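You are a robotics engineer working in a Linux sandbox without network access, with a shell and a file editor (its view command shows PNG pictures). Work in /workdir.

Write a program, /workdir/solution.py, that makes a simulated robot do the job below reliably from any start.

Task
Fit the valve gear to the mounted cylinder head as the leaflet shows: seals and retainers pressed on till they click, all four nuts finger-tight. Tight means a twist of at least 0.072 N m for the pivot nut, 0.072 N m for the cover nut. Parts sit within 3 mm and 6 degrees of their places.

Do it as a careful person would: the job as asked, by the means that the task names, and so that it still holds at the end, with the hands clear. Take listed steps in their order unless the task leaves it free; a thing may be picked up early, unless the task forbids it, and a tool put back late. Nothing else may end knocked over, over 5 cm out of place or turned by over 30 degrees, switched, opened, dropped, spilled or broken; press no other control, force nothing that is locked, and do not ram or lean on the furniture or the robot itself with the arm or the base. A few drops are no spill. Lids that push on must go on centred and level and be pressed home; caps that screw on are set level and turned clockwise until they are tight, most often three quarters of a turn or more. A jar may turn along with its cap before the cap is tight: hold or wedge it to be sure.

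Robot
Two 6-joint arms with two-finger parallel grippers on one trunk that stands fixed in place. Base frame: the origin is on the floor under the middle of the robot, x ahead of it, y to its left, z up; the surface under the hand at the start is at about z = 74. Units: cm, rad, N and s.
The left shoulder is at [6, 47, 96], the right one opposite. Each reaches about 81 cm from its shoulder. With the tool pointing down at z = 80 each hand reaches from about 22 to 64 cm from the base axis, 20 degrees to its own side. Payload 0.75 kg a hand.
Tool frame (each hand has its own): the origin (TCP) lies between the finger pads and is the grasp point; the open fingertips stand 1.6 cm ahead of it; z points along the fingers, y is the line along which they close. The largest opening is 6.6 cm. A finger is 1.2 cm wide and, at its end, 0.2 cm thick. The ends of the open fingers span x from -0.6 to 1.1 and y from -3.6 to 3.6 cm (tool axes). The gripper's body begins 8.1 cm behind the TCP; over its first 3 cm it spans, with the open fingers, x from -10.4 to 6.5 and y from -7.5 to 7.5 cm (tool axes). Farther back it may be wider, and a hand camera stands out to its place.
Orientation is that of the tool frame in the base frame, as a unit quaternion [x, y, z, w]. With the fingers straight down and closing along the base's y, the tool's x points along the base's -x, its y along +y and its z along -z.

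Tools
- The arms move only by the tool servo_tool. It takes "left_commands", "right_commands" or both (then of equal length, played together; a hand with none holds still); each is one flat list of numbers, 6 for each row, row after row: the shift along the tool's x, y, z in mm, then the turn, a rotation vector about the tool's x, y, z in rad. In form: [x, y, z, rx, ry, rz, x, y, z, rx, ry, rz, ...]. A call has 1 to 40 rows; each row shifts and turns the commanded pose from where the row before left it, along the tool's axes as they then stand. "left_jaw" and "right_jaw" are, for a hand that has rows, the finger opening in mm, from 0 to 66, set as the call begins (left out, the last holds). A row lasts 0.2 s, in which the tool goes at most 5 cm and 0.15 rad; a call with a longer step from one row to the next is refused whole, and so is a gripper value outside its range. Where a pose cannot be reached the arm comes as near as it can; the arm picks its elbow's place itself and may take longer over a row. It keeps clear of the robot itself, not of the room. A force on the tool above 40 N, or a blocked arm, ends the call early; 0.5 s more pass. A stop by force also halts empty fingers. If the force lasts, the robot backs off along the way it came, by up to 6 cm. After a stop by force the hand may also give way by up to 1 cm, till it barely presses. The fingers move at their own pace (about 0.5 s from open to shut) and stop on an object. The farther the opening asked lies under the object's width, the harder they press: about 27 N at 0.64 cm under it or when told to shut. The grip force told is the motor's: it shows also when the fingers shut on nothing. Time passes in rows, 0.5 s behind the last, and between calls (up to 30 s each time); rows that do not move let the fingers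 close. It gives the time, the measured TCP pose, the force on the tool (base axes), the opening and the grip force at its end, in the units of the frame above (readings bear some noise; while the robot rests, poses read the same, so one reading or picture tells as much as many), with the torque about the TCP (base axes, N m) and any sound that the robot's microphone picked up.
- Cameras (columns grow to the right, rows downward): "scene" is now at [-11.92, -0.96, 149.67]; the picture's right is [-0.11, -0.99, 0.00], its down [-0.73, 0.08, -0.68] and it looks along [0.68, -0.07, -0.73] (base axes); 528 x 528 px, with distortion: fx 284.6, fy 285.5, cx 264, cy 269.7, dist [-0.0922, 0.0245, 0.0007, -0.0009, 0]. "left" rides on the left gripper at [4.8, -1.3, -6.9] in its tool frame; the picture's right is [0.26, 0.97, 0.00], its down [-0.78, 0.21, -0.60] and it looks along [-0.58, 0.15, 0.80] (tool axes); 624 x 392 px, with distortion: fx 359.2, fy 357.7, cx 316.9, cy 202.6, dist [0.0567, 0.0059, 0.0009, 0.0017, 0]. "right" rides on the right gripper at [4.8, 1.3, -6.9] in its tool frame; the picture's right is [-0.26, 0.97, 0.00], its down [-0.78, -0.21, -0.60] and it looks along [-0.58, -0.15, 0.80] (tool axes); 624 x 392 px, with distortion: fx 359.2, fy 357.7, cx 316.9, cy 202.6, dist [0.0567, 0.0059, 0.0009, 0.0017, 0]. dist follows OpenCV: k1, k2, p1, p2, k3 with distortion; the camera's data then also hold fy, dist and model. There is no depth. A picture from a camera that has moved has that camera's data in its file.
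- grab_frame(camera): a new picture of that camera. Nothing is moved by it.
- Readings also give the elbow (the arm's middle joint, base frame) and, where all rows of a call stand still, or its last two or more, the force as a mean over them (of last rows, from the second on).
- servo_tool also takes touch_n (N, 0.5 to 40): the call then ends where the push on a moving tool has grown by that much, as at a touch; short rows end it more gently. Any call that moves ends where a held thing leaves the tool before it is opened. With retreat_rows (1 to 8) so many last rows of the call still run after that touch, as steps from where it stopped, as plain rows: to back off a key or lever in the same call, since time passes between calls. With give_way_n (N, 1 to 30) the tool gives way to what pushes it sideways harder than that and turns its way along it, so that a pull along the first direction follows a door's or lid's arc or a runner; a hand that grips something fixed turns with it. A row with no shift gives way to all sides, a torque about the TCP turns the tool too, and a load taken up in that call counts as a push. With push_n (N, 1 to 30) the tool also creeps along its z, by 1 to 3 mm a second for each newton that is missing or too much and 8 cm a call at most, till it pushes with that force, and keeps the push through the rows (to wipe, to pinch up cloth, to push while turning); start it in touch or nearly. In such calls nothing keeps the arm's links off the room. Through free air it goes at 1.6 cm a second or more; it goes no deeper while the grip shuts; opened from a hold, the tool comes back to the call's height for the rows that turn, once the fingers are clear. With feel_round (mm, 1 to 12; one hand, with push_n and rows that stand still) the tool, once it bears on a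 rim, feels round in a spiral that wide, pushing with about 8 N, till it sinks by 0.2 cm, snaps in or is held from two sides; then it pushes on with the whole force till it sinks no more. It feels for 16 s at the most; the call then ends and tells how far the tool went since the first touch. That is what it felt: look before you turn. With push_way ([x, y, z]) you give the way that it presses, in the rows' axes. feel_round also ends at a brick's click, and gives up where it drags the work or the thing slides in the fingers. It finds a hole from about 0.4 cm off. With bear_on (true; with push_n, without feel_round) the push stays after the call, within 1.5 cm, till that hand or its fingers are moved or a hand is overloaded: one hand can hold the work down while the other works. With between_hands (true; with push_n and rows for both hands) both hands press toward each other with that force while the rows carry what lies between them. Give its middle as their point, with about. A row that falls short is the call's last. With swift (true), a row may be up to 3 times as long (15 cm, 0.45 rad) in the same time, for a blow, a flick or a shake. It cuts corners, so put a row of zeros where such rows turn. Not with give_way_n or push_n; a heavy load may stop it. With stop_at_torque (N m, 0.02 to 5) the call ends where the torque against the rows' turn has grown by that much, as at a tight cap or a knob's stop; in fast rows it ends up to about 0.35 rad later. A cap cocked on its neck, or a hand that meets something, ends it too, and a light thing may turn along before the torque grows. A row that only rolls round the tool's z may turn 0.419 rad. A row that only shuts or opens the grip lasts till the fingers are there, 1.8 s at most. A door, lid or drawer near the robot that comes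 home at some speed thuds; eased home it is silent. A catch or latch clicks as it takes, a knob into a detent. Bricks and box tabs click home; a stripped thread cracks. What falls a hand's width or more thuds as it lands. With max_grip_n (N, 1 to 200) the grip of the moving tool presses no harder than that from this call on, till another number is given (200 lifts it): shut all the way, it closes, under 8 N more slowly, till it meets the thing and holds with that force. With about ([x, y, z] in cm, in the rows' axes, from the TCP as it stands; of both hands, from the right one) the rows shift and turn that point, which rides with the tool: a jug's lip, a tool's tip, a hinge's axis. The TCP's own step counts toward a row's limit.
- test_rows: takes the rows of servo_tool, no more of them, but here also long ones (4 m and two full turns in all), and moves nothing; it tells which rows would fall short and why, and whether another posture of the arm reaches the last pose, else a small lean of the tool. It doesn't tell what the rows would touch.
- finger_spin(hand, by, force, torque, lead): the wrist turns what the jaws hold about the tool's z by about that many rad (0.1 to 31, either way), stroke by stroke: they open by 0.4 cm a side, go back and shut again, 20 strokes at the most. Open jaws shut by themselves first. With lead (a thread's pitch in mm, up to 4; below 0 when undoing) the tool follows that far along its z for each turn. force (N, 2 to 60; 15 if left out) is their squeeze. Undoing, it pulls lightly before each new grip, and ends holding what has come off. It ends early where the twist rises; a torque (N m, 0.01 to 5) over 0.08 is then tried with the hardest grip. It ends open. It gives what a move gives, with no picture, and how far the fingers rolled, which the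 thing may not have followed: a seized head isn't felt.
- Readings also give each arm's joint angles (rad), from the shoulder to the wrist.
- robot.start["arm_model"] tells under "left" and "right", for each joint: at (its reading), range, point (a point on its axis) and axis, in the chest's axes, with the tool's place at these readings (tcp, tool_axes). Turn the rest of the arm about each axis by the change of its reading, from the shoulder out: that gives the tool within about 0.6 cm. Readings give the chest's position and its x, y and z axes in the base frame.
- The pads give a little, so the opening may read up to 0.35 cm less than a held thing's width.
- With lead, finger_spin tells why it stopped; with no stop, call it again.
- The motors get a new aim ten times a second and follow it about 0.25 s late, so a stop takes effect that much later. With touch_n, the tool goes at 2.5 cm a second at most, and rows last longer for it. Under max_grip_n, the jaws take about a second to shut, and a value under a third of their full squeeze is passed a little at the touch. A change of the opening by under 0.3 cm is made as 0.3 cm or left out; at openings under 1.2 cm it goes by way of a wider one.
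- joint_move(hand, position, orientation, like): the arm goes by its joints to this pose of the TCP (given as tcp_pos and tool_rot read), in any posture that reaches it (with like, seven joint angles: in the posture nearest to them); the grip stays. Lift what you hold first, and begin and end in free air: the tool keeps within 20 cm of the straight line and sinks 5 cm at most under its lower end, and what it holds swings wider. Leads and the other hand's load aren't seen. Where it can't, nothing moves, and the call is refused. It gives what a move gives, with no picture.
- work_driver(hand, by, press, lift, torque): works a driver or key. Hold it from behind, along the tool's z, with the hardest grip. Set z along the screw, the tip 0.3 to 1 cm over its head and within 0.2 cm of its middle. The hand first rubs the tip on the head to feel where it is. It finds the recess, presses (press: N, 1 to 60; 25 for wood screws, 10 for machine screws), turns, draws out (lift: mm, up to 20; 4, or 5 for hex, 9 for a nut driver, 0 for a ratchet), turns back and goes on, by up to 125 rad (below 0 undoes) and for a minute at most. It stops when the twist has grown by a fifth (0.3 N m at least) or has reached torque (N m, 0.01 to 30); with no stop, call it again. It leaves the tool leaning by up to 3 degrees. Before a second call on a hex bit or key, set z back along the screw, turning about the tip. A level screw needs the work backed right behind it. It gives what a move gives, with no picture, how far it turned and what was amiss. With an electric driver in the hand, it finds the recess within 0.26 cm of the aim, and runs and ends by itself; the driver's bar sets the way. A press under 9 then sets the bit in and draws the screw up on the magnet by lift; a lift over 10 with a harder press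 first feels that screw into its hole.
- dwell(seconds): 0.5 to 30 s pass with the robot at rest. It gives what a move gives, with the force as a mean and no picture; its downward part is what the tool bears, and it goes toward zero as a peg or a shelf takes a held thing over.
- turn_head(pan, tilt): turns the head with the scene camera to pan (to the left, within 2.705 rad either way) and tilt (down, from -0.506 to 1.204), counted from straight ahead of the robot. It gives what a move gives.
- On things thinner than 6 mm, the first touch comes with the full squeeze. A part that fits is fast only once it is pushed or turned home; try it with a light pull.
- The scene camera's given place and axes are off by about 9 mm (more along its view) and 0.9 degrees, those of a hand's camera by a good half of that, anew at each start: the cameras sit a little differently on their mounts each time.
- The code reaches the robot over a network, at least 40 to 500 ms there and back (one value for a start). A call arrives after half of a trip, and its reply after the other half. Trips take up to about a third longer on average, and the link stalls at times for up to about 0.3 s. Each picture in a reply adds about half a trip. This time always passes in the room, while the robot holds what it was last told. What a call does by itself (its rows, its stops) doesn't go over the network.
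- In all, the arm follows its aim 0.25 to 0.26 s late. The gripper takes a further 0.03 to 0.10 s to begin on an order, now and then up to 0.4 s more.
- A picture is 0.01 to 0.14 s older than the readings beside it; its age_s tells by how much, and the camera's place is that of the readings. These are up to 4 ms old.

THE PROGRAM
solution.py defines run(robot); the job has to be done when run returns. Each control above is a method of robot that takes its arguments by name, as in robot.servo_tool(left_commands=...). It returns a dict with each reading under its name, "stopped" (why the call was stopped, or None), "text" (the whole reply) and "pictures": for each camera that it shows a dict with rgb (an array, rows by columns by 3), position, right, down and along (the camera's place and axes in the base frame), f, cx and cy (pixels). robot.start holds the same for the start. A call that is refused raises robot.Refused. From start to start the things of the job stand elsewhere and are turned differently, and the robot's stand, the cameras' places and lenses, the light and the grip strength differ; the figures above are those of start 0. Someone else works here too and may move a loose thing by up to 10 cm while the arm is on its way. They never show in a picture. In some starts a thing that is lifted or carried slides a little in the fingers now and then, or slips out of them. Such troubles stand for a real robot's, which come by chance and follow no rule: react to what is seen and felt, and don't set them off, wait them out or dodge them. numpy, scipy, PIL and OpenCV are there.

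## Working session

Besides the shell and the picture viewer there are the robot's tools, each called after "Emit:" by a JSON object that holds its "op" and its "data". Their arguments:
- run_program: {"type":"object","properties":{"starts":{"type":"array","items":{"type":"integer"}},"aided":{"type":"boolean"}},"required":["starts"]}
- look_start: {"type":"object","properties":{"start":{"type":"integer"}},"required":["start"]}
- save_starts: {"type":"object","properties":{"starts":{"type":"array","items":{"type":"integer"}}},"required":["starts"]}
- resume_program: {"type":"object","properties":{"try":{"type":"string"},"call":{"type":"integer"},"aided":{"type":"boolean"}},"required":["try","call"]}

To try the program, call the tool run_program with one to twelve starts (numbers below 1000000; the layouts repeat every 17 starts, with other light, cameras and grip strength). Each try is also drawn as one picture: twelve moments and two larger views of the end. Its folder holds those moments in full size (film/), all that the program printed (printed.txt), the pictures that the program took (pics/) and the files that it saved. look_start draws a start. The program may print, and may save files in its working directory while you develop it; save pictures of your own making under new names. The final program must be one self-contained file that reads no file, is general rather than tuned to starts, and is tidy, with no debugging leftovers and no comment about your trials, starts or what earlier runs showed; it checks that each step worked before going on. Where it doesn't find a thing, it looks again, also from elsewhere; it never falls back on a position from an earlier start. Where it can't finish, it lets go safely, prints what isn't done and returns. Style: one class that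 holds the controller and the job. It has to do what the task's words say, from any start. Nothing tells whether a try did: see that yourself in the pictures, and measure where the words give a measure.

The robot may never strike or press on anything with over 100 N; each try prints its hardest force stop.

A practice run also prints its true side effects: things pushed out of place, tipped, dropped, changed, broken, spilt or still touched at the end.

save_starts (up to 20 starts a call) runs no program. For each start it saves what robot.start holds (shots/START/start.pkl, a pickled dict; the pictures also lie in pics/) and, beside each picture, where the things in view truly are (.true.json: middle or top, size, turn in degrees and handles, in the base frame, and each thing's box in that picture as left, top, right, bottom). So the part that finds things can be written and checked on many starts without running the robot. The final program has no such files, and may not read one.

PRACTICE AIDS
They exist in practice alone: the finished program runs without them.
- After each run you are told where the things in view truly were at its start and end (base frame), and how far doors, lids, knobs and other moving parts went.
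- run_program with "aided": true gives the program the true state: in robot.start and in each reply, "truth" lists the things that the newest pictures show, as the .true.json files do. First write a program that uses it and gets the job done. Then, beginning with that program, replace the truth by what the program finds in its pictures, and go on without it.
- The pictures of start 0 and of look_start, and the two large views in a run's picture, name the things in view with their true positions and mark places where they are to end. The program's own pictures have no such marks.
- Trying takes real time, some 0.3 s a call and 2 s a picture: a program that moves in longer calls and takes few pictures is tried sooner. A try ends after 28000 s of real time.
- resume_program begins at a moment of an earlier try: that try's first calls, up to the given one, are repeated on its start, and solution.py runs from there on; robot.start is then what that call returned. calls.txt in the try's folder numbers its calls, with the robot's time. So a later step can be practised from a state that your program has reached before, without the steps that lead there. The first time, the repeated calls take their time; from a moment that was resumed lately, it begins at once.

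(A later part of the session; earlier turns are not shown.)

```bash
cd /workdir; cat src/e_drive.py src/f_see.py
```

```text
# ----------------------------------------------------------------------------- the job

# A joint trails its command by bias + way * play + load * sag + way * |load| * drag (degrees, N m).
LAG = np.array([[0, 0.14, 0, 0], [0, 0.45, -0.13, 0.06], [0, 0.42, -0.05, 0], [0, 0.15, -0.6, 0], [0, 0.2, -0.3, 0],
                [0, 0.12, 0, 0]]) * DEG
LAG_SPREAD = np.array([[0.1, 0.05, 0, 0], [0.4, 0.25, 0.04, 0.03], [0.3, 0.2, 0.06, 0.02], [0.15, 0.05, 0.3, 0],
                       [0.2, 0.08, 0.3, 0], [0.2, 0.05, 0, 0]]) * DEG
LAG_NOISE = np.array([0.06, 0.1, 0.13, 0.12, 0.13, 0.14]) * DEG
COMMAND_NOISE = np.repeat([0.07, 0.15 * DEG], 3)
GIVE = np.array([0.33, 0.33, 0.3, 0.6, 0.55, 1.0]) * DEG

# What the readings miss: six joint offsets, three joints' bending, the base's place, the hand's seat.
ERROR_SPREAD = np.r_[np.array([1.2, 1.2, 1.5, 4, 4, 5, 0.05, 0.1, 0.3]) * DEG, [0.15] * 3, [0.08] * 3, [0.3 * DEG] * 3]
BENDING = [1, 2, 4]

# The hands keep ahead of this x while they are below this z.
TRUNK = (18.2, 86.3)


class Trouble(Exception):
    pass


class ValveGearJob:
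    """Drives both arms by their cameras and fits the valve gear, part by part."""

    def __init__(self, robot):
        self.robot, self.reply, self.sounds = robot, robot.start, []
        self.forms = part_forms()
        self.clouds = {name: cloud_of(form) for name, form in self.forms.items()}
        self.shell = cloud_of(shape(fingers_form(6.6, True).solids[-4:]), 1.5)
        self.things, self.sightings, self.seats, self.head, self.lost_at = [], [], assembly(), None, None
        self.shunned, self.tried = collections.Counter(), None
        self.arms = [self.new_arm(name, 18 * k) for k, name in enumerate(("left", "right"))]
        self.belief = np.diag(np.tile(ERROR_SPREAD, 2) ** 2)
        self.take_in(robot.start)

    def new_arm(self, name, first):
        start = self.robot.start
        links = links_of(start["arm_model"][name], np.array(start["chest position"]))
        mount = inv(self.read_pose(start, name)) @ view_of(start["pictures"][name]).read
        return Record(name=name, links=links, side=np.sign(links.shoulder[1]), mount=mount, error=np.zeros(18),
                      slots=np.arange(first, first + 18), lag=LAG.copy(), lag_cover=[np.diag(s ** 2) for s in LAG_SPREAD],
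                      aim=None, command=None, way=np.zeros(6), synced=False, holds=None, parked=False, bench=np.array([150.0, 120.0, 84.0]))

    # ------------------------------------------------------------------------ readings

    @staticmethod
    def read_pose(reply, name):
        return pose(reply[name + "_tcp_pos"], axes=Rotation.from_quat(reply[name + "_tool_rot"]).as_matrix())

    def call(self, control, **arguments):
        try:
            reply = getattr(self.robot, control)(**arguments)
        except self.robot.Refused as refusal:
            raise Trouble(f"the robot refused a call ({refusal})") from refusal
        self.take_in(reply)
        return reply

    def take_in(self, reply):
        self.reply = reply
        self.sounds += [word for word in ("click", "snap", "thud", "crack") if word in reply["text"]]
        weights = np.repeat([100, 700], 3)
        for arm in self.arms:
            q = np.array(reply[arm.name + "_joint angles"])[JOINTS] * arm.links.signs
            miss = step_between(forward(arm.links, q), self.read_pose(reply, arm.name)) * weights
            rates = jacobian_of(arm.links, q) * weights[:, None]
            arm.q = q + np.linalg.solve(rates.T @ rates + np.eye(6) * 1500 ** 2, rates.T @ miss)
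            arm.opening, arm.squeeze = reply[arm.name + "_grip_width"], reply[arm.name + "_finger_force"]
            arm.force = np.array(reply.get(arm.name + "_mean force", reply[arm.name + "_contact_force"]))

    # ------------------------------------------------------------- where the hands truly are

    @staticmethod
    def joint_error(arm, q):
        error = arm.error[:6].copy()
        error[BENDING] += arm.error[6:9] * weight_on(arm.links, q)[BENDING]
        return error

    def tool(self, arm, q=None):
        q = arm.q if q is None else q
        place = shifted(forward(arm.links, q + self.joint_error(arm, q)), arm.error[9:12])
        return place @ nudged(np.eye(4), arm.error[12:])

    def joints_for(self, arm, tool):
        """The joint readings at which the tool truly has this pose, or None if there are none."""
        q = inverse(arm.links, shifted(tool @ inv(nudged(np.eye(4), arm.error[12:])), -arm.error[9:12]))
        if q is not None:
            q = wrap(q - self.joint_error(arm, q - arm.error[:6]))
            if np.all((q > arm.links.limits[:, 0] + 0.02) & (q < arm.links.limits[:, 1] - 0.02)) and q[2] > 0.33:
                return q
        return None

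    def error_rates(self, arm, q, point):
        """How a pose seen at this point moves with each of the arm's errors."""
        tool, points, axes = forward(arm.links, q + self.joint_error(arm, q), True)
        joints = np.vstack([np.cross(axes, point - points).T, axes.T])
        return np.c_[joints, (joints * weight_on(arm.links, q))[:, BENDING], np.eye(6)[:, :3],
                     carried_to(point, tool[:3, 3]) @ np.kron(np.eye(2), tool[:3, :3])]

    # ------------------------------------------------------------------------- motion

    @staticmethod
    def lag_terms(arm, q, way):
        load = weight_on(arm.links, q)
        return np.c_[np.ones(6), way, load, way * np.abs(load)]

    def lag_at(self, arm, q, way):
        return np.sum(arm.lag * self.lag_terms(arm, q, way), 1)

    def learn_lag(self, arm, distance):
        """After a move through free air, updates how far each joint trails its command."""
        terms = self.lag_terms(arm, arm.q, arm.way)
        noise = LAG_NOISE ** 2 + np.linalg.pinv(jacobian_of(arm.links, arm.q)) ** 2 @ COMMAND_NOISE ** 2
        for j, cover in enumerate(arm.lag_cover):
            cover[0, 0] += (LAG_NOISE[j] * (0.2 + 0.04 * min(distance, 25))) ** 2
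            if abs(arm.way[j]) > 0.95:
                gain = cover @ terms[j] / (terms[j] @ cover @ terms[j] + noise[j])
                arm.lag[j] += gain * np.clip(arm.aim[j] - arm.q[j] - arm.lag[j] @ terms[j], -1.5 * DEG, 1.5 * DEG)
                cover -= np.outer(gain, terms[j] @ cover)
        arm.lag[:, 1] = arm.lag[:, 1].clip(0.3 * LAG[:, 1], 2.5 * LAG[:, 1])

    def sync(self, arm, q=None):
        """Commands the arm by an absolute pose, so that its command is known exactly again."""
        q = arm.q + self.lag_at(arm, arm.q, np.zeros(6)) if q is None else q
        place, arm.synced = forward(arm.links, q), True
        self.call("joint_move", hand=arm.name, position=place[:3, 3].tolist(),
                  orientation=Rotation.from_matrix(place[:3, :3]).as_quat().tolist(),
                  like=np.insert(q * arm.links.signs, 2, 0).tolist())
        arm.aim, arm.command = q, place

    def send(self, arm, aims, opening=None, **options):
        """Plays joint commands, a row each; tells whether they ran through."""
        rows = []
        for aim in aims:
            start, goal = arm.command, forward(arm.links, aim)
            step = step_between(start, goal)
            count = int(max(norm(step[:3]) / 4.8, norm(step[3:]) / 0.145)) + 1
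            for k in range(count):
                rest = inv(arm.command) @ nudged(start, step * (k + 1) / count)
                shift, swing = np.round(rest[:3, 3], 2), np.round(turn_vector(rest), 3)
                rows.append([*shift * 10, *swing])
                arm.command = arm.command @ pose(shift, axes=turn(swing))
        if opening is not None:
            options[arm.name + "_jaw"] = float(np.clip(opening * 10, 0, 66))
        arm.aim, arm.parked = aims[-1], False
        for first in range(0, len(rows), 40):
            reply = self.call("servo_tool", **{arm.name + "_commands": np.ravel(rows[first:first + 40]).tolist()}, **options)
            stopped = reply["stopped"] or "commanded pose" in reply["text"]
            if stopped:
                arm.aim, arm.command, arm.synced = arm.q.copy(), forward(arm.links, arm.q), False
                for cover, noise in zip(arm.lag_cover, LAG_NOISE):
                    cover[0, 0] += (4 * noise) ** 2
            if arm.holds and ("left the tool" in reply["text"] or arm.opening < 0.4 * arm.holds.hold.width):
                raise Trouble(f"the {arm.holds.thing.name} has left the fingers")
            if stopped:
                return False
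        return True

    def glide(self, arm, path, speed=4.0, free=True, push=None, pause=0, **options):
        """Moves through joint waypoints, leading each joint by its lag; speed is in cm a row."""
        path = np.array([arm.q, *path])
        poses = [forward(arm.links, q) for q in path]
        steps = np.array([step_between(a, b) for a, b in zip(poses, poses[1:])])
        lengths = np.max([np.linalg.norm(steps[:, :3], axis=1), np.linalg.norm(steps[:, 3:], axis=1) * 28,
                          np.abs(np.diff(path, axis=0)).max(1) * 24], 0)
        marks = np.r_[0, np.cumsum(lengths + 1e-9)]
        count = int(marks[-1] / speed + (2.5 if marks[-1] > 2 * speed else 1.0))
        pace = np.minimum(np.minimum(np.arange(count) + 0.6, count - np.arange(count) - 0.4), 2)
        middle, edge = self.lag_at(arm, arm.q, np.zeros(6)), self.lag_at(arm, arm.q, np.ones(6))
        moving = np.ptp(path, axis=0) > 0.35 * LAG_NOISE
        way, last, aims = ((arm.aim - arm.q - middle) / (edge - middle)).clip(-1, 1), arm.q, []
        for mark in np.cumsum(pace) / pace.sum() * marks[-1]:
            q = np.array([np.interp(mark, marks, column) for column in path.T])
            way, last, lead = (way + (q - last) / (0.2 * LAG_NOISE)).clip(-1, 1) * moving, q, 0
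            if push is not None:
                lead = GIVE * (jacobian_of(arm.links, q)[:3].T @ push) / 100
                way = (lead / (0.1 * DEG)).clip(-1, 1)
            aims.append(q + self.lag_at(arm, q, way) + lead)
        arm.way = way
        done = self.send(arm, [arm.aim] * pause + aims, **options)
        if free and push is None:
            if not done:
                raise Trouble("the arm was stopped on its way")
            self.learn_lag(arm, marks[-1])
        return done

    def line(self, arm, goals, start=None):
        """Joint waypoints along straight lines through the tool poses, or None if they leave the reach."""
        here, path = self.tool(arm) if start is None else start, []
        for goal in goals:
            step = step_between(here, goal)
            count = int(max(norm(step[:3]) / 1.0, norm(step[3:]) / 0.1)) + 1
            path += [self.joints_for(arm, blend(here, goal, (k + 1) / count)) for k in range(count)]
            here = goal
        if any(q is None for q in path) or np.abs(np.diff([path[0], *path], axis=0)).max() > 0.8:
            return None
        return path

    def slide(self, arm, *goals, speed=1.5, **options):
        path = self.line(arm, goals)
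        if path is None:
            raise Trouble("a pose is out of reach")
        return self.glide(arm, path, speed, **options)

    def wiggle(self, arm, goal, radius, loops):
        """Moves to a pose while the wrist draws small circles."""
        end, count = self.joints_for(arm, goal), 8 * loops
        if end is None:
            raise Trouble("a pose is out of reach")
        path, angles = np.linspace(arm.q, end, count + 1)[1:], np.arange(1, count + 1) * math.pi / 4
        swing = radius / arm.links.hand * np.minimum(np.minimum(angles / 4, (angles[-1] - angles) / 2), 1)
        path[:, 3] += swing * np.sin(angles) / max(math.sin(end[4]), 0.4)
        path[:, 4] += swing * np.cos(angles)
        return self.glide(arm, path, max(radius, norm(step_between(self.tool(arm), goal)[:3]) / count), free=False)

    def settle(self, arm, goal, across, height, point=(0, 0, 1.4), turned=1.2 * DEG, tries=5, free=True):
        """Corrects the tool till a point that rides with it lies where the goal has it, asking less with each try."""
        for slack in 1.25 ** np.arange(tries):
            here = self.tool(arm)
            miss = (apply(goal, point) - apply(here, point)) / slack
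            if norm(miss[:2]) < across and abs(miss[2]) < height and norm(step_between(here, goal)[3:]) < turned * slack:
                return
            self.slide(arm, goal, speed=0.6, free=free)

    def grip(self, arm, opening, rows=3, **options):
        """Sets the fingers, with each joint commanded so that it stays where it is."""
        return self.send(arm, [arm.q + self.lag_at(arm, arm.q, np.zeros(6))] * rows, opening, **options)

    # ------------------------------------------------------------------------- seeing

    def look(self, arm):
        view = view_of(self.robot.grab_frame(camera=arm.name)["pictures"][arm.name])
        view.arm, view.q, view.opening = arm, arm.q.copy(), arm.opening
        view.held = [(fingers_form(round(arm.opening, 2)), inv(arm.mount))]
        view.pose, arm.view = self.tool(arm) @ arm.mount, view
        return view

    def find_mount(self, arm, views):
        """Finds the camera's place on the hand from the fingertips' outlines; tells whether they fit."""
        cover = spread_along(arm.mount, [0.7, 0.7, 1.2, *[0.6 * DEG] * 3])
        places = [pose(arm.mount[:3, 2] * shift) for shift in np.linspace(-2.2, 2.2, 19)]
        shown = [(Record(**{**vars(view), "pose": arm.mount, "held": []}), fingers_form(round(view.opening, 2)))
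                 for view in views]
        starts = [fit(view, form, np.eye(4), cover, start=start).pose
                  for view, form in shown for start in sweep(view, form, places, 90, keep=4)]
        fits = max(([fit(view, form, np.eye(4), cover, reach=5, start=start) for view, form in shown] for start in starts),
                   key=lambda row: sum(f.score for f in row))
        self.note("fingers", np.array([f.score for f in fits]), np.array([f.pose[2, 3] for f in fits]))
        if np.mean([f.score for f in fits]) < 0.55:
            return False
        info = np.linalg.inv(cover) + sum(f.info for f in fits)
        step = np.linalg.solve(info, sum(f.info @ step_between(np.eye(4), f.measured) for f in fits))
        arm.mount = inv(nudged(np.eye(4), step)) @ arm.mount
        for view in views:
            view.held = [(view.held[0][0], inv(arm.mount))]
            view.pose = self.tool(arm, view.q) @ arm.mount
        return True

    def new_thing(self, name, place, doubt=2.0, sure=1.0):
        """A thing that stands on the table about here."""
        loose = name == "gasket"
        turned = 1e-3 if PERIOD[name] == 0 and abs(place[2, 2]) > 0.99 else 0.15
        spread = np.array([doubt, doubt, 0.4 if loose else 0.01, *[0.08 if loose else 0.001] * 2, turned])
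        return Record(name=name, form=self.forms[name], pose=place, rest=place, spread=spread, slots=None, seat=None,
                      base=None, sure=sure)

    def forget(self, thing):
        """Strikes a thing, and what rests on it, from the list."""
        if thing:
            self.things = [other for other in self.things if other is not thing and other.base is not thing]
            if thing.seat:
                thing.seat.part = None

    def sight_noise(self, view, thing):
        """What the arm's play and a picture's blur add to a sighting, as a covariance."""
        eye, point = view.pose[:3, 3], thing.pose[:3, 3]
        rates = carried_to(point, self.tool(view.arm, view.q)[:3, 3]) * np.repeat([0.035, 0.1 * DEG], 3)
        ray, pixel = point - eye, norm(point - eye) / (view.f * thing.form.radius)
        depth = np.r_[ray * 0.5 * pixel, 0, 0, 0]
        return rates @ rates.T + np.outer(depth, depth) + np.diag(np.repeat([0, pixel], 3) ** 2)

    def doubt_of(self, view, thing):
        """The covariance of the pose at which this view should show the thing."""
        rates = self.error_rates(view.arm, view.q, thing.pose[:3, 3])
        if thing.slots is None:
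            cover = rates @ self.belief[np.ix_(view.arm.slots, view.arm.slots)] @ rates.T + np.diag(thing.spread ** 2)
        else:
            slots, rates = np.r_[view.arm.slots, thing.slots], np.c_[rates, -np.eye(6)]
            cover = rates @ self.belief[np.ix_(slots, slots)] @ rates.T
        return 2 * (cover + self.sight_noise(view, thing))

    def blockers(self, view, thing):
        """The things that may stand between the camera and this one."""
        eye, middle = view.pose[:3, 3], apply(thing.pose, thing.form.centre)
        out = []
        for other in self.things:
            to = apply(other.pose, other.form.centre) - eye
            along = np.clip(to @ unit(middle - eye), 0, norm(middle - eye))
            if other is not thing and norm(to - unit(middle - eye) * along) < other.form.radius + thing.form.radius:
                out.append((other.form, other.pose))
        return out

    def search(self, view, thing, cover):
        """The best fit of a thing's shape within its doubt."""
        ray = apply(thing.pose, thing.form.centre) - view.pose[:3, 3]
        flat, size = np.eye(3) - np.outer(unit(ray), unit(ray)), thing.form.radius * view.f / norm(ray)
        across = math.sqrt(np.linalg.eigvalsh(flat @ cover[:3, :3] @ flat)[-1]) * view.f / norm(ray)
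        depth = math.sqrt(unit(ray) @ cover[:3, :3] @ unit(ray))
        others, starts = self.blockers(view, thing), [thing.pose]
        if across > 4:
            shares = (0, -0.8, 0.8, -1.6, 1.6) if depth / norm(ray) * size > 2.5 else (0,)
            places = [shifted(thing.pose, unit(ray) * depth * share) for share in shares]
            starts = sweep(view, thing.form, places, min(2.5 * across + 4, 110), others)
        fits = [fit(view, thing.form, thing.pose, cover, others, min(8.0, 3 + 2 * across), start) for start in starts]
        return max(fits, key=lambda f: f.score * min(f.length, 12) / 12 - 0.004 * f.surprise ** 2)

    def sight(self, view, thing, least):
        """Looks for a thing where it is believed to be; a sighting corrects it and the arm's errors."""
        view.pose = self.tool(view.arm, view.q) @ view.arm.mount
        found = self.search(view, thing, self.doubt_of(view, thing))
        if found.score < least or found.length < 8 or found.surprise > 5:
            return None
        self.record(view, thing, found)
        return found

    def record(self, view, thing, found):
        spin = np.r_[0, 0, 0, thing.pose[:3, 2]] * (PERIOD[thing.name] == 0)
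        noise = self.sight_noise(view, thing) + np.outer(spin, spin) + np.eye(6) * 1e-9
        weight = found.info - found.info @ np.linalg.solve(found.info + np.linalg.inv(noise), found.info)
        if thing.slots is None:
            thing.pose = thing.rest = nudged(thing.rest, step_between(thing.rest, found.pose) * [1, 1, 0, 0, 0, 1])
            thing.spread = np.r_[5, 5, thing.spread[2:]]
        relative = inv(view.pose) @ found.pose
        self.sightings.append(Record(arm=view.arm, q=view.q, thing=thing, weight=weight,
                                     relative=inv(view.pose) @ found.measured))
        self.calibrate()
        view.pose = self.tool(view.arm, view.q) @ view.arm.mount
        found.pose = view.pose @ relative

    def calibrate(self):
        """Solves for the arms' errors and the things' poses that explain all sightings best."""
        things = list({id(s.thing): s.thing for s in self.sightings}.values())
        for k, thing in enumerate(things):
            thing.slots = np.arange(6) + 36 + 6 * k
        stiffness = 1 / np.concatenate([ERROR_SPREAD, ERROR_SPREAD] + [thing.spread for thing in things]) ** 2
        for _ in range(6):
            info = np.diag(stiffness)
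            pull = -stiffness * np.concatenate([arm.error for arm in self.arms]
                                               + [step_between(thing.rest, thing.pose) for thing in things])
            for s in self.sightings:
                seen = self.tool(s.arm, s.q) @ s.arm.mount @ s.relative
                miss = step_between(s.thing.pose, seen)
                slots, rates = np.r_[s.arm.slots, s.thing.slots], np.c_[self.error_rates(s.arm, s.q, seen[:3, 3]), -np.eye(6)]
                s.misfit = math.sqrt(max(miss @ s.weight @ miss, 0))
                weighted = rates.T @ s.weight * min(1, 4 / (s.misfit + 1e-9))
                info[np.ix_(slots, slots)] += weighted @ rates
                pull[slots] -= weighted @ miss
            self.belief = np.linalg.inv(info)
            step = self.belief @ pull
            for arm in self.arms:
                arm.error = arm.error + step[arm.slots]
            for thing in things:
                thing.pose = nudged(thing.pose, step[thing.slots])
            if step @ info @ step < 1:
                break
        for thing in self.things:
            if thing.base:
                thing.pose = thing.base.pose @ thing.offset
```

```bash
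cd /workdir; cat src/g_plan.py
```

```text
    # ----------------------------------------------------------------------- planning

    def clearance(self, tool, opening, skip=None, load=None, limit=1.5):
        """How far the hand, and a (shape, pose in the hand) that it carries, keep from the things, table and trunk."""
        x, _, z = apply(tool, self.shell).T
        gap = min(limit, z.min() - TABLE - 0.6, np.maximum(x - TRUNK[0], z - TRUNK[1]).min())
        hand = fingers_form(round(min(opening, 6.6), 1), True)
        for form, place in [(hand, tool)] + ([(load[0], tool @ load[1])] if load else []):
            back, middle = inv(place), apply(place, form.centre)
            low = apply(place, form.corners)[:, 2].min()
            for thing in self.things:
                centre = apply(thing.pose, thing.form.centre)
                if thing is not skip and norm(centre - middle) < form.radius + thing.form.radius + limit:
                    cloud = self.clouds[thing.name]
                    cloud = cloud[cloud @ thing.pose[2, :3] > low - thing.pose[2, 3] - limit - 1]
                    gap = gap_to(form, apply(back @ thing.pose, cloud), gap)
        return gap

    def strain(self, arm, *tools):
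        """How ill a pose, and those that follow it in one motion, suit the arm; infinite out of reach."""
        worst, last = 0.0, None
        for tool in tools:
            q = self.joints_for(arm, tool)
            if (q is None or q[2] < 0.42 or q[4] < 0.2 or abs(q[5]) > 2.98
                    or (last is not None and np.abs(q - last).max() > 1.6)):
                return math.inf
            cost = (3 * (max(0.8 - q[2], 0) / 0.4) ** 2 + max(0.55 - q[4], 0) * 3 + max(abs(q[5]) - 2.8, 0) * 5
                    + 0.3 * abs(q[3]))
            worst, last = max(worst, cost if last is None else 0.6 * cost), q
        return worst

    @staticmethod
    def holds_of(name):
        """All the ways to hold a part: the tool's pose in its frame, and the pose, maybe askew, in which it is taken."""
        holds = []
        for (x, y, z, heading, width, cost), tilt, over in itertools.product(grips_of(name), np.arange(0, 51, 5) * DEG, (0, 1)):
            z = z if name == "gasket" else max(z, 0.56 * math.sin(tilt) + (0.2 if name == "cover nut" else 0.1))
            slant = abs(tilt - 30 * DEG) if over else tilt + 30 * DEG
            for skew in np.array([0, -15, 15, -30, 30] if x and PERIOD[name] > math.pi else [0]) * DEG:
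                holds.append(Record(place=hand_pose([x, y, z], heading, tilt, over), width=width,
                                    take=hand_pose([x, y, z], heading + skew, tilt, over),
                                    kind=(x, y, heading, over, round(tilt / (20 * DEG))),
                                    span=width / math.cos(skew) + 2.2 * abs(math.tan(skew)), slant=(slant / (30 * DEG)) ** 2,
                                    cost=cost + tilt + 4 * max(tilt - 35 * DEG, 0) + 7 * abs(skew)))
        return holds

    @staticmethod
    def turns_of(place, period):
        """The poses in which a thing of this symmetry looks as it does at the place."""
        step = period or 10 * DEG
        return [place @ pose(yaw=step * k) for k in range(round(2 * math.pi / step))]

    @staticmethod
    def dip_of(tool, opening):
        """By how much a pose has to be raised to keep the fingertips off the table."""
        return max(TABLE + 0.04 - apply(tool, fingers_form(round(opening, 1)).corners)[:, 2].min(), 0.0)

    @staticmethod
    def rise_of(thing):
        """How far a thing has to be lifted to come free."""
        if thing.seat:
            return max(TABLE + thing.seat.entry + 1.0 - thing.pose[2, 3], 1.8)
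        return 3.4 if thing.base else 1.8

    def stand_off(self, arm, tool, skip):
        """A pose behind and above a grasp from which the camera sees the thing, or None."""
        for back, up in ((5, 2), (4, 4), (6, 0.5), (2, 6), (3, 1.5)):
            place = shifted(tool, up * UP - back * tool[:3, 2])
            if self.strain(arm, tool, place) < math.inf and all(
                    self.clearance(blend(shifted(tool, 1.2 * UP), place, share), 2.5 + share, skip) > 0.4 for share in (1, 0.5)):
                return place
        return None

    def reach_cost(self, arm, thing, place, grip, width, least=0.14):
        """The cost of taking or leaving a thing at this place, with the tool at the pose grip in its frame."""
        dip = self.dip_of(place @ grip, width)
        tool, things = shifted(place @ grip, dip * UP), self.things
        self.things = [Record(**{**vars(thing), "pose": place})]
        own = self.clearance(tool, width + 0.7, limit=0.3)
        self.things = things
        if own < least - 0.02 or dip > 0.4:
            return math.inf
        gap = min(self.clearance(shifted(tool, up * UP), width + 0.9, thing) for up in (0, 1.2))
        if gap < least or self.stand_off(arm, tool, thing) is None:
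            return math.inf
        return 1.5 * max(1.2 - gap, 0) ** 2 + 3 * (0.3 - own) + 12 * dip

    def depth_for(self, place, grip, width, spot, thing=None):
        """How low the hand can take a part toward its seat, and the hand's least clearance on the way."""
        lowest, least, z, step = math.inf, 0.6, spot.entry + 1, 0.6
        while step > 0.1 and lowest > spot.leave:
            gap = self.clearance(shifted(place, (z - spot.place[2, 3]) * UP) @ grip, width + 0.4, thing, limit=0.6)
            if gap >= 0.14:
                lowest, least = z, min(least, gap)
            elif lowest == math.inf:
                break
            else:
                step /= 2
            z = max(lowest - step, spot.leave)
        return lowest, least

    def seat_cost(self, hold, place, spot, thing):
        lowest, least = self.depth_for(place, hold.place, hold.width, spot, thing)
        if lowest > max(min(spot.entry - 1.2, spot.gates[-1] - 0.4), spot.leave + 0.01):
            return math.inf
        for angle in (20, 40, 60) if "nut" in spot.name else ():
            turned = place @ pose(UP * (spot.leave - spot.place[2, 3]), -angle * DEG) @ hold.place
            least = min(least, self.clearance(turned, hold.width + 0.8, thing, limit=0.6))
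        return 0.6 * (lowest - spot.leave) + 2 * (0.6 - least) if least >= 0.14 else math.inf

    def choices(self, arm, grip, places, moves=(), rise=0.0):
        """Rows of (strain, pose), best first, for the places that the arm reaches, also after moves or a rise."""
        tools = np.array([move @ grip for move in (np.eye(4), *moves)])
        rows = [(self.strain(arm, *(place @ tools), *[shifted(place @ grip, rise * UP)] * bool(rise)), place) for place in places]
        return sorted([row for row in rows if row[0] < math.inf], key=lambda row: row[0])

    @staticmethod
    def cheapest(rows, extra):
        """The row of (cost, choice) that is best once a further, slowly reckoned cost is added."""
        best = (math.inf, None)
        for cost, choice in rows:
            if cost >= best[0] - 0.05:
                break
            best = min(best, (cost + extra(choice), choice), key=lambda row: row[0])
        return best

    @staticmethod
    def ranked(ways, rough, exact, count):
        """The best rows of (exact cost, way); a way's rough cost is no higher and quick to reckon."""
        rows = []
        for way in sorted(ways, key=rough):
            if rough(way) == math.inf or (len(rows) >= count and rough(way) > rows[count - 1][0]):
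                break
            rows = sorted(rows + [(exact(way), way)], key=lambda row: row[0])
        return [row for row in rows[:count] if row[0] < math.inf]

    def ways_for(self, thing):
        """For each arm and hold, the poses of the thing in which the arm reaches it."""
        starts = self.turns_of(thing.pose, PERIOD[thing.name])
        ways = [Record(arm=arm, hold=hold, take=None, taking=self.choices(arm, hold.take, starts, rise=self.rise_of(thing)))
                for arm in self.arms for hold in self.holds_of(thing.name)]
        for way in ways:
            way.hold.cost += 1.5 * self.shunned[way.arm.name, way.hold.kind]
            way.rough_take = way.taking[0][0] + way.hold.cost if way.taking else math.inf
        return ways

    def take_cost(self, thing, way):
        way.take = way.take or self.cheapest(way.taking,
                                             lambda at: self.reach_cost(way.arm, thing, at, way.hold.take, way.hold.span))
        return way.take[0] + way.hold.cost

    def takers(self, thing, ways, count):
        return self.ranked(ways, lambda way: way.rough_take, lambda way: self.take_cost(thing, way), count)

    def plan_carry(self, thing, spot, direct=True):
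        """How to take a thing on toward its seat: straight there, or first to a better place on the table."""
        ends, ways = self.turns_of(self.head.pose @ spot.place, spot.period), self.ways_for(thing)
        turns = [pose(UP, -angle * DEG) for angle in (30, 60) if "nut" in thing.name]
        fine = 0.1 if thing.name in ("gasket", "cover", "pivot nut", "cover nut") else 0.6
        for way in ways:
            way.fit, way.fitting = None, self.choices(way.arm, way.hold.place, ends, turns, spot.entry + 1.3 - spot.place[2, 3])
            way.rough_fit = way.fitting[0][0] + fine * way.hold.slant if way.fitting else math.inf

        def fit_cost(way):
            way.fit = way.fit or self.cheapest(way.fitting, lambda at: self.seat_cost(way.hold, at, spot, thing))
            return way.fit[0] + fine * way.hold.slant

        plan = None
        for cost, way in self.ranked(ways * direct, lambda w: w.rough_take + w.rough_fit,
                                     lambda w: self.take_cost(thing, w) + fit_cost(w), 1):
            plan = Record(cost=cost, arm=way.arm, hold=way.hold, start=way.take[1], end=way.fit[1], final=True)
        if plan and (plan.cost < 4.5 or thing.name == "gasket"):
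            return plan
        sides = [[way for way in ways if way.arm is arm] for arm in self.arms]
        takers = [row for side in sides for row in self.takers(thing, side, 10)]
        fitters = [row for side in sides * bool(takers)
                   for row in self.ranked(side, lambda w: w.rough_fit + w.hold.cost, lambda w: fit_cost(w) + w.hold.cost, 7)]
        return self.plan_stop(thing, takers, fitters, plan) if fitters else plan

    def plan_stop(self, thing, takers, fitters, plan):
        """Improves on a plan, if it can, by setting the thing down where a better hold can take it over."""
        rows = []
        for turns in self.free_poses(thing):
            legs = [sorted([(cost + strain, (way, at)) for cost, way in ways
                            for strain, at in self.choices(way.arm, way.hold.place, turns)[:3]], key=lambda leg: leg[0])
                    for ways in (takers, fitters)]
            if all(legs):
                rows.append((legs[0][0][0] + legs[1][0][0] + 2.5, legs))
        for rough, legs in sorted(rows, key=lambda row: row[0])[:80]:
            if plan and rough > plan.cost - 0.3:
                break
            best = [self.cheapest(side[:6], lambda leg: self.reach_cost(leg[0].arm, thing, leg[1], leg[0].hold.place,
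                                                                        leg[0].hold.width)) for side in legs]
            cost = best[0][0] + best[1][0] + 2.5
            if cost < (plan.cost if plan else math.inf):
                way, end = best[0][1]
                plan = Record(cost=cost, arm=way.arm, hold=way.hold, start=way.take[1], end=end, final=False)
        return plan

    def free_poses(self, thing, count=11):
        """Ways to stand a thing on roomy places of the bench, each as the poses in which it looks the same."""
        taken = np.vstack([apply(other.pose, self.clouds[other.name][::5]) for other in self.things if other is not thing])
        taken[:, 2] = TABLE + 0.1
        radius, rows, chosen = np.linalg.norm(thing.form.corners[:, :2], axis=1).max(), [], []
        for x, y in itertools.product(np.arange(radius - 23, 10, 1.5), np.arange(radius - 38, 38 - radius, 2)):
            place = apply(self.head.pose, [x, y, 0]) * [1, 1, 0] + TABLE * UP
            room = np.linalg.norm(taken - place, axis=1).min() - 0.75 * radius
            if room > 0.8 and max(-x, abs(y) - 5) > 9 + 0.7 * radius:
                rows.append((min(room, 4.0) - 0.08 * abs(place[1]) - 0.1 * abs(place[0] - 37), place))
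        for _, place in sorted(rows, key=lambda row: -row[0]):
            if len(chosen) < count and all(norm(place - other) > 4 for other in chosen):
                chosen.append(place)
        poses = [pose(place, yaw) for place in chosen for yaw in np.arange(0, PERIOD[thing.name] or 1e-3, 15 * DEG)]
        return [self.turns_of(place, PERIOD[thing.name] or 20 * DEG) for place in poses
                if gap_to(thing.form, apply(inv(place), taken), 1.0) > 0.8]

    def plan_press(self, spot):
        """The arm and the tool's axes for pressing a part home; a way that was tried before counts as worse."""
        rows = []
        for arm, heading, tilt, over in itertools.product(self.arms, np.arange(0, 360, 15), np.arange(0, 41, 5), (0, 1)):
            axes = tool_axes(heading * DEG, tilt * DEG, over)
            tools = [pressing_pose(spot, self.head.pose, axes, z) for z in (spot.place[2, 3], spot.entry + 1.2)]
            turning = norm(step_between(self.tool(arm), tools[0])[3:])
            cost = self.strain(arm, *tools) + 2 * tilt * DEG + 0.2 * turning + 0.5 * arm.parked
            rows.append((cost + 0.6 * self.shunned[arm.name, heading // 60], (arm, heading, tools[0])))

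        def crowding(choice):
            room = self.clearance(choice[2], PRESSED[spot.name][1] + 0.6, spot.part, limit=0.4)
            return 6 * (0.4 - room) if room > 0.1 else math.inf

        _, choice = self.cheapest(sorted(rows, key=lambda row: row[0]), crowding)
        if choice is None:
            raise Trouble(f"no hand can press the {spot.name}")
        self.shunned[choice[0].name, choice[1] // 60] += 1
        self.note("PRESS", choice[0].name, choice[1], 180 - lean_of(choice[2]) / DEG, _)
        return choice[0], choice[2][:3, :3]

    def plan_strokes(self, spot, width):
        """The arm, the hand's tilt and the range of headings for turning a nut on its stud."""
        best = (math.inf, None)
        for arm, tilt, over in itertools.product(self.arms, np.arange(0, 51, 5) * DEG, (0, 1)):
            headings = bearing(self.head.pose[:3, 3] - arm.links.shoulder) + np.arange(120, -121, -10) * DEG
            tools = [stroke_pose(spot, self.head.pose, spot.place[2, 3], heading, tilt, over) for heading in headings]
            costs = np.array([max(self.strain(arm, shifted(tool, up * UP)) for up in (0, 1)) for tool in tools])
            if np.sum(costs < math.inf) < 7 or tilt + costs.min() > best[0]:
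                continue
            for k in np.flatnonzero(costs < math.inf):
                room = self.clearance(tools[k], width + 0.9, spot.part, limit=0.5)
                costs[k] += 8 * (0.5 - room) if room > 0 else math.inf
            for steps, extra in ((12, 0.0), (6, 1.0)):
                for k in range(len(headings) - steps):
                    cost = costs[k:k + steps + 1].max() + extra + tilt + 0.5 * over
                    if cost < best[0] and self.line(arm, tools[k:k + steps + 1], tools[k]):
                        best = (cost, Record(arm=arm, tilt=tilt, over=over, first=headings[k], last=headings[k + steps]))
        if best[1] is None:
            raise Trouble(f"no hand can turn the {spot.name}")
        return best[1]

    def travel(self, arm, goal, opening=None):
        """Takes the hand to a pose through free air, over whatever stands between."""
        for other in self.arms:
            if other is not arm and not other.parked:
                self.park(other)
        end = None if goal is None else self.joints_for(arm, goal)
        if end is None:
            raise Trouble("a pose is out of reach")
        self.swing(arm, end, opening)

    def swing(self, arm, end, opening=None):
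        held = arm.holds
        skip, load = (held.thing, (held.thing.form, held.place)) if held else (None, None)
        width = max(arm.opening, opening or 0)

        def gap(q):
            return self.clearance(self.tool(arm, q), width, skip, load, 2.0)

        def raised(q, height):
            tool = self.tool(arm, q)
            rise = max(height - tool[2, 3], 0) / norm((tool[:3, 3] - arm.links.shoulder)[:2])
            return q - [0, min(rise, 0.5), 0, 0, -0.5 * min(rise, 0.5, arm.links.limits[4, 1] - 0.1 - q[4]), 0]

        far = norm(self.tool(arm, end)[:3, 3] - self.tool(arm)[:3, 3]) > 8 or np.abs(end - arm.q).max() > 0.5
        hang = held.thing.form.radius if held else 0
        needs, best = (gap(arm.q), gap(end)), (-math.inf, None)
        for height in TABLE + np.array([9 + hang if far else 0, 13, 17, 21, 25, 30, 35]):
            path = [arm.q, raised(arm.q, height), raised(end, height), end]
            counts = [int(np.abs(b - a).max() / 0.03) + 1 for a, b in zip(path, path[1:])]
            samples = np.vstack([np.linspace(a, b, n + 1)[1:] for a, b, n in zip(path, path[1:], counts)])
            worst = math.inf
            for q in samples[np.random.default_rng(0).permutation(len(samples))]:
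                need = min(1.5, *(0.7 * have + 12 * np.abs(q - at).max() for have, at in zip(needs, (arm.q, end))))
                worst = min(worst, gap(q) - need)
                if worst < min(best[0], 0):
                    break
            best = max(best, (worst, samples), key=lambda row: row[0])
            if worst >= 0:
                break
        if not arm.synced and needs[0] > 1.9:
            self.sync(arm)
        self.glide(arm, best[1], 4.0 if far else 2.0, opening=opening)

    def park(self, arm):
        self.swing(arm, self.joints_for(arm, pose([27, 44 * arm.side, 108], axes=tool_axes(0, 0, 0))))
        arm.parked = True
```

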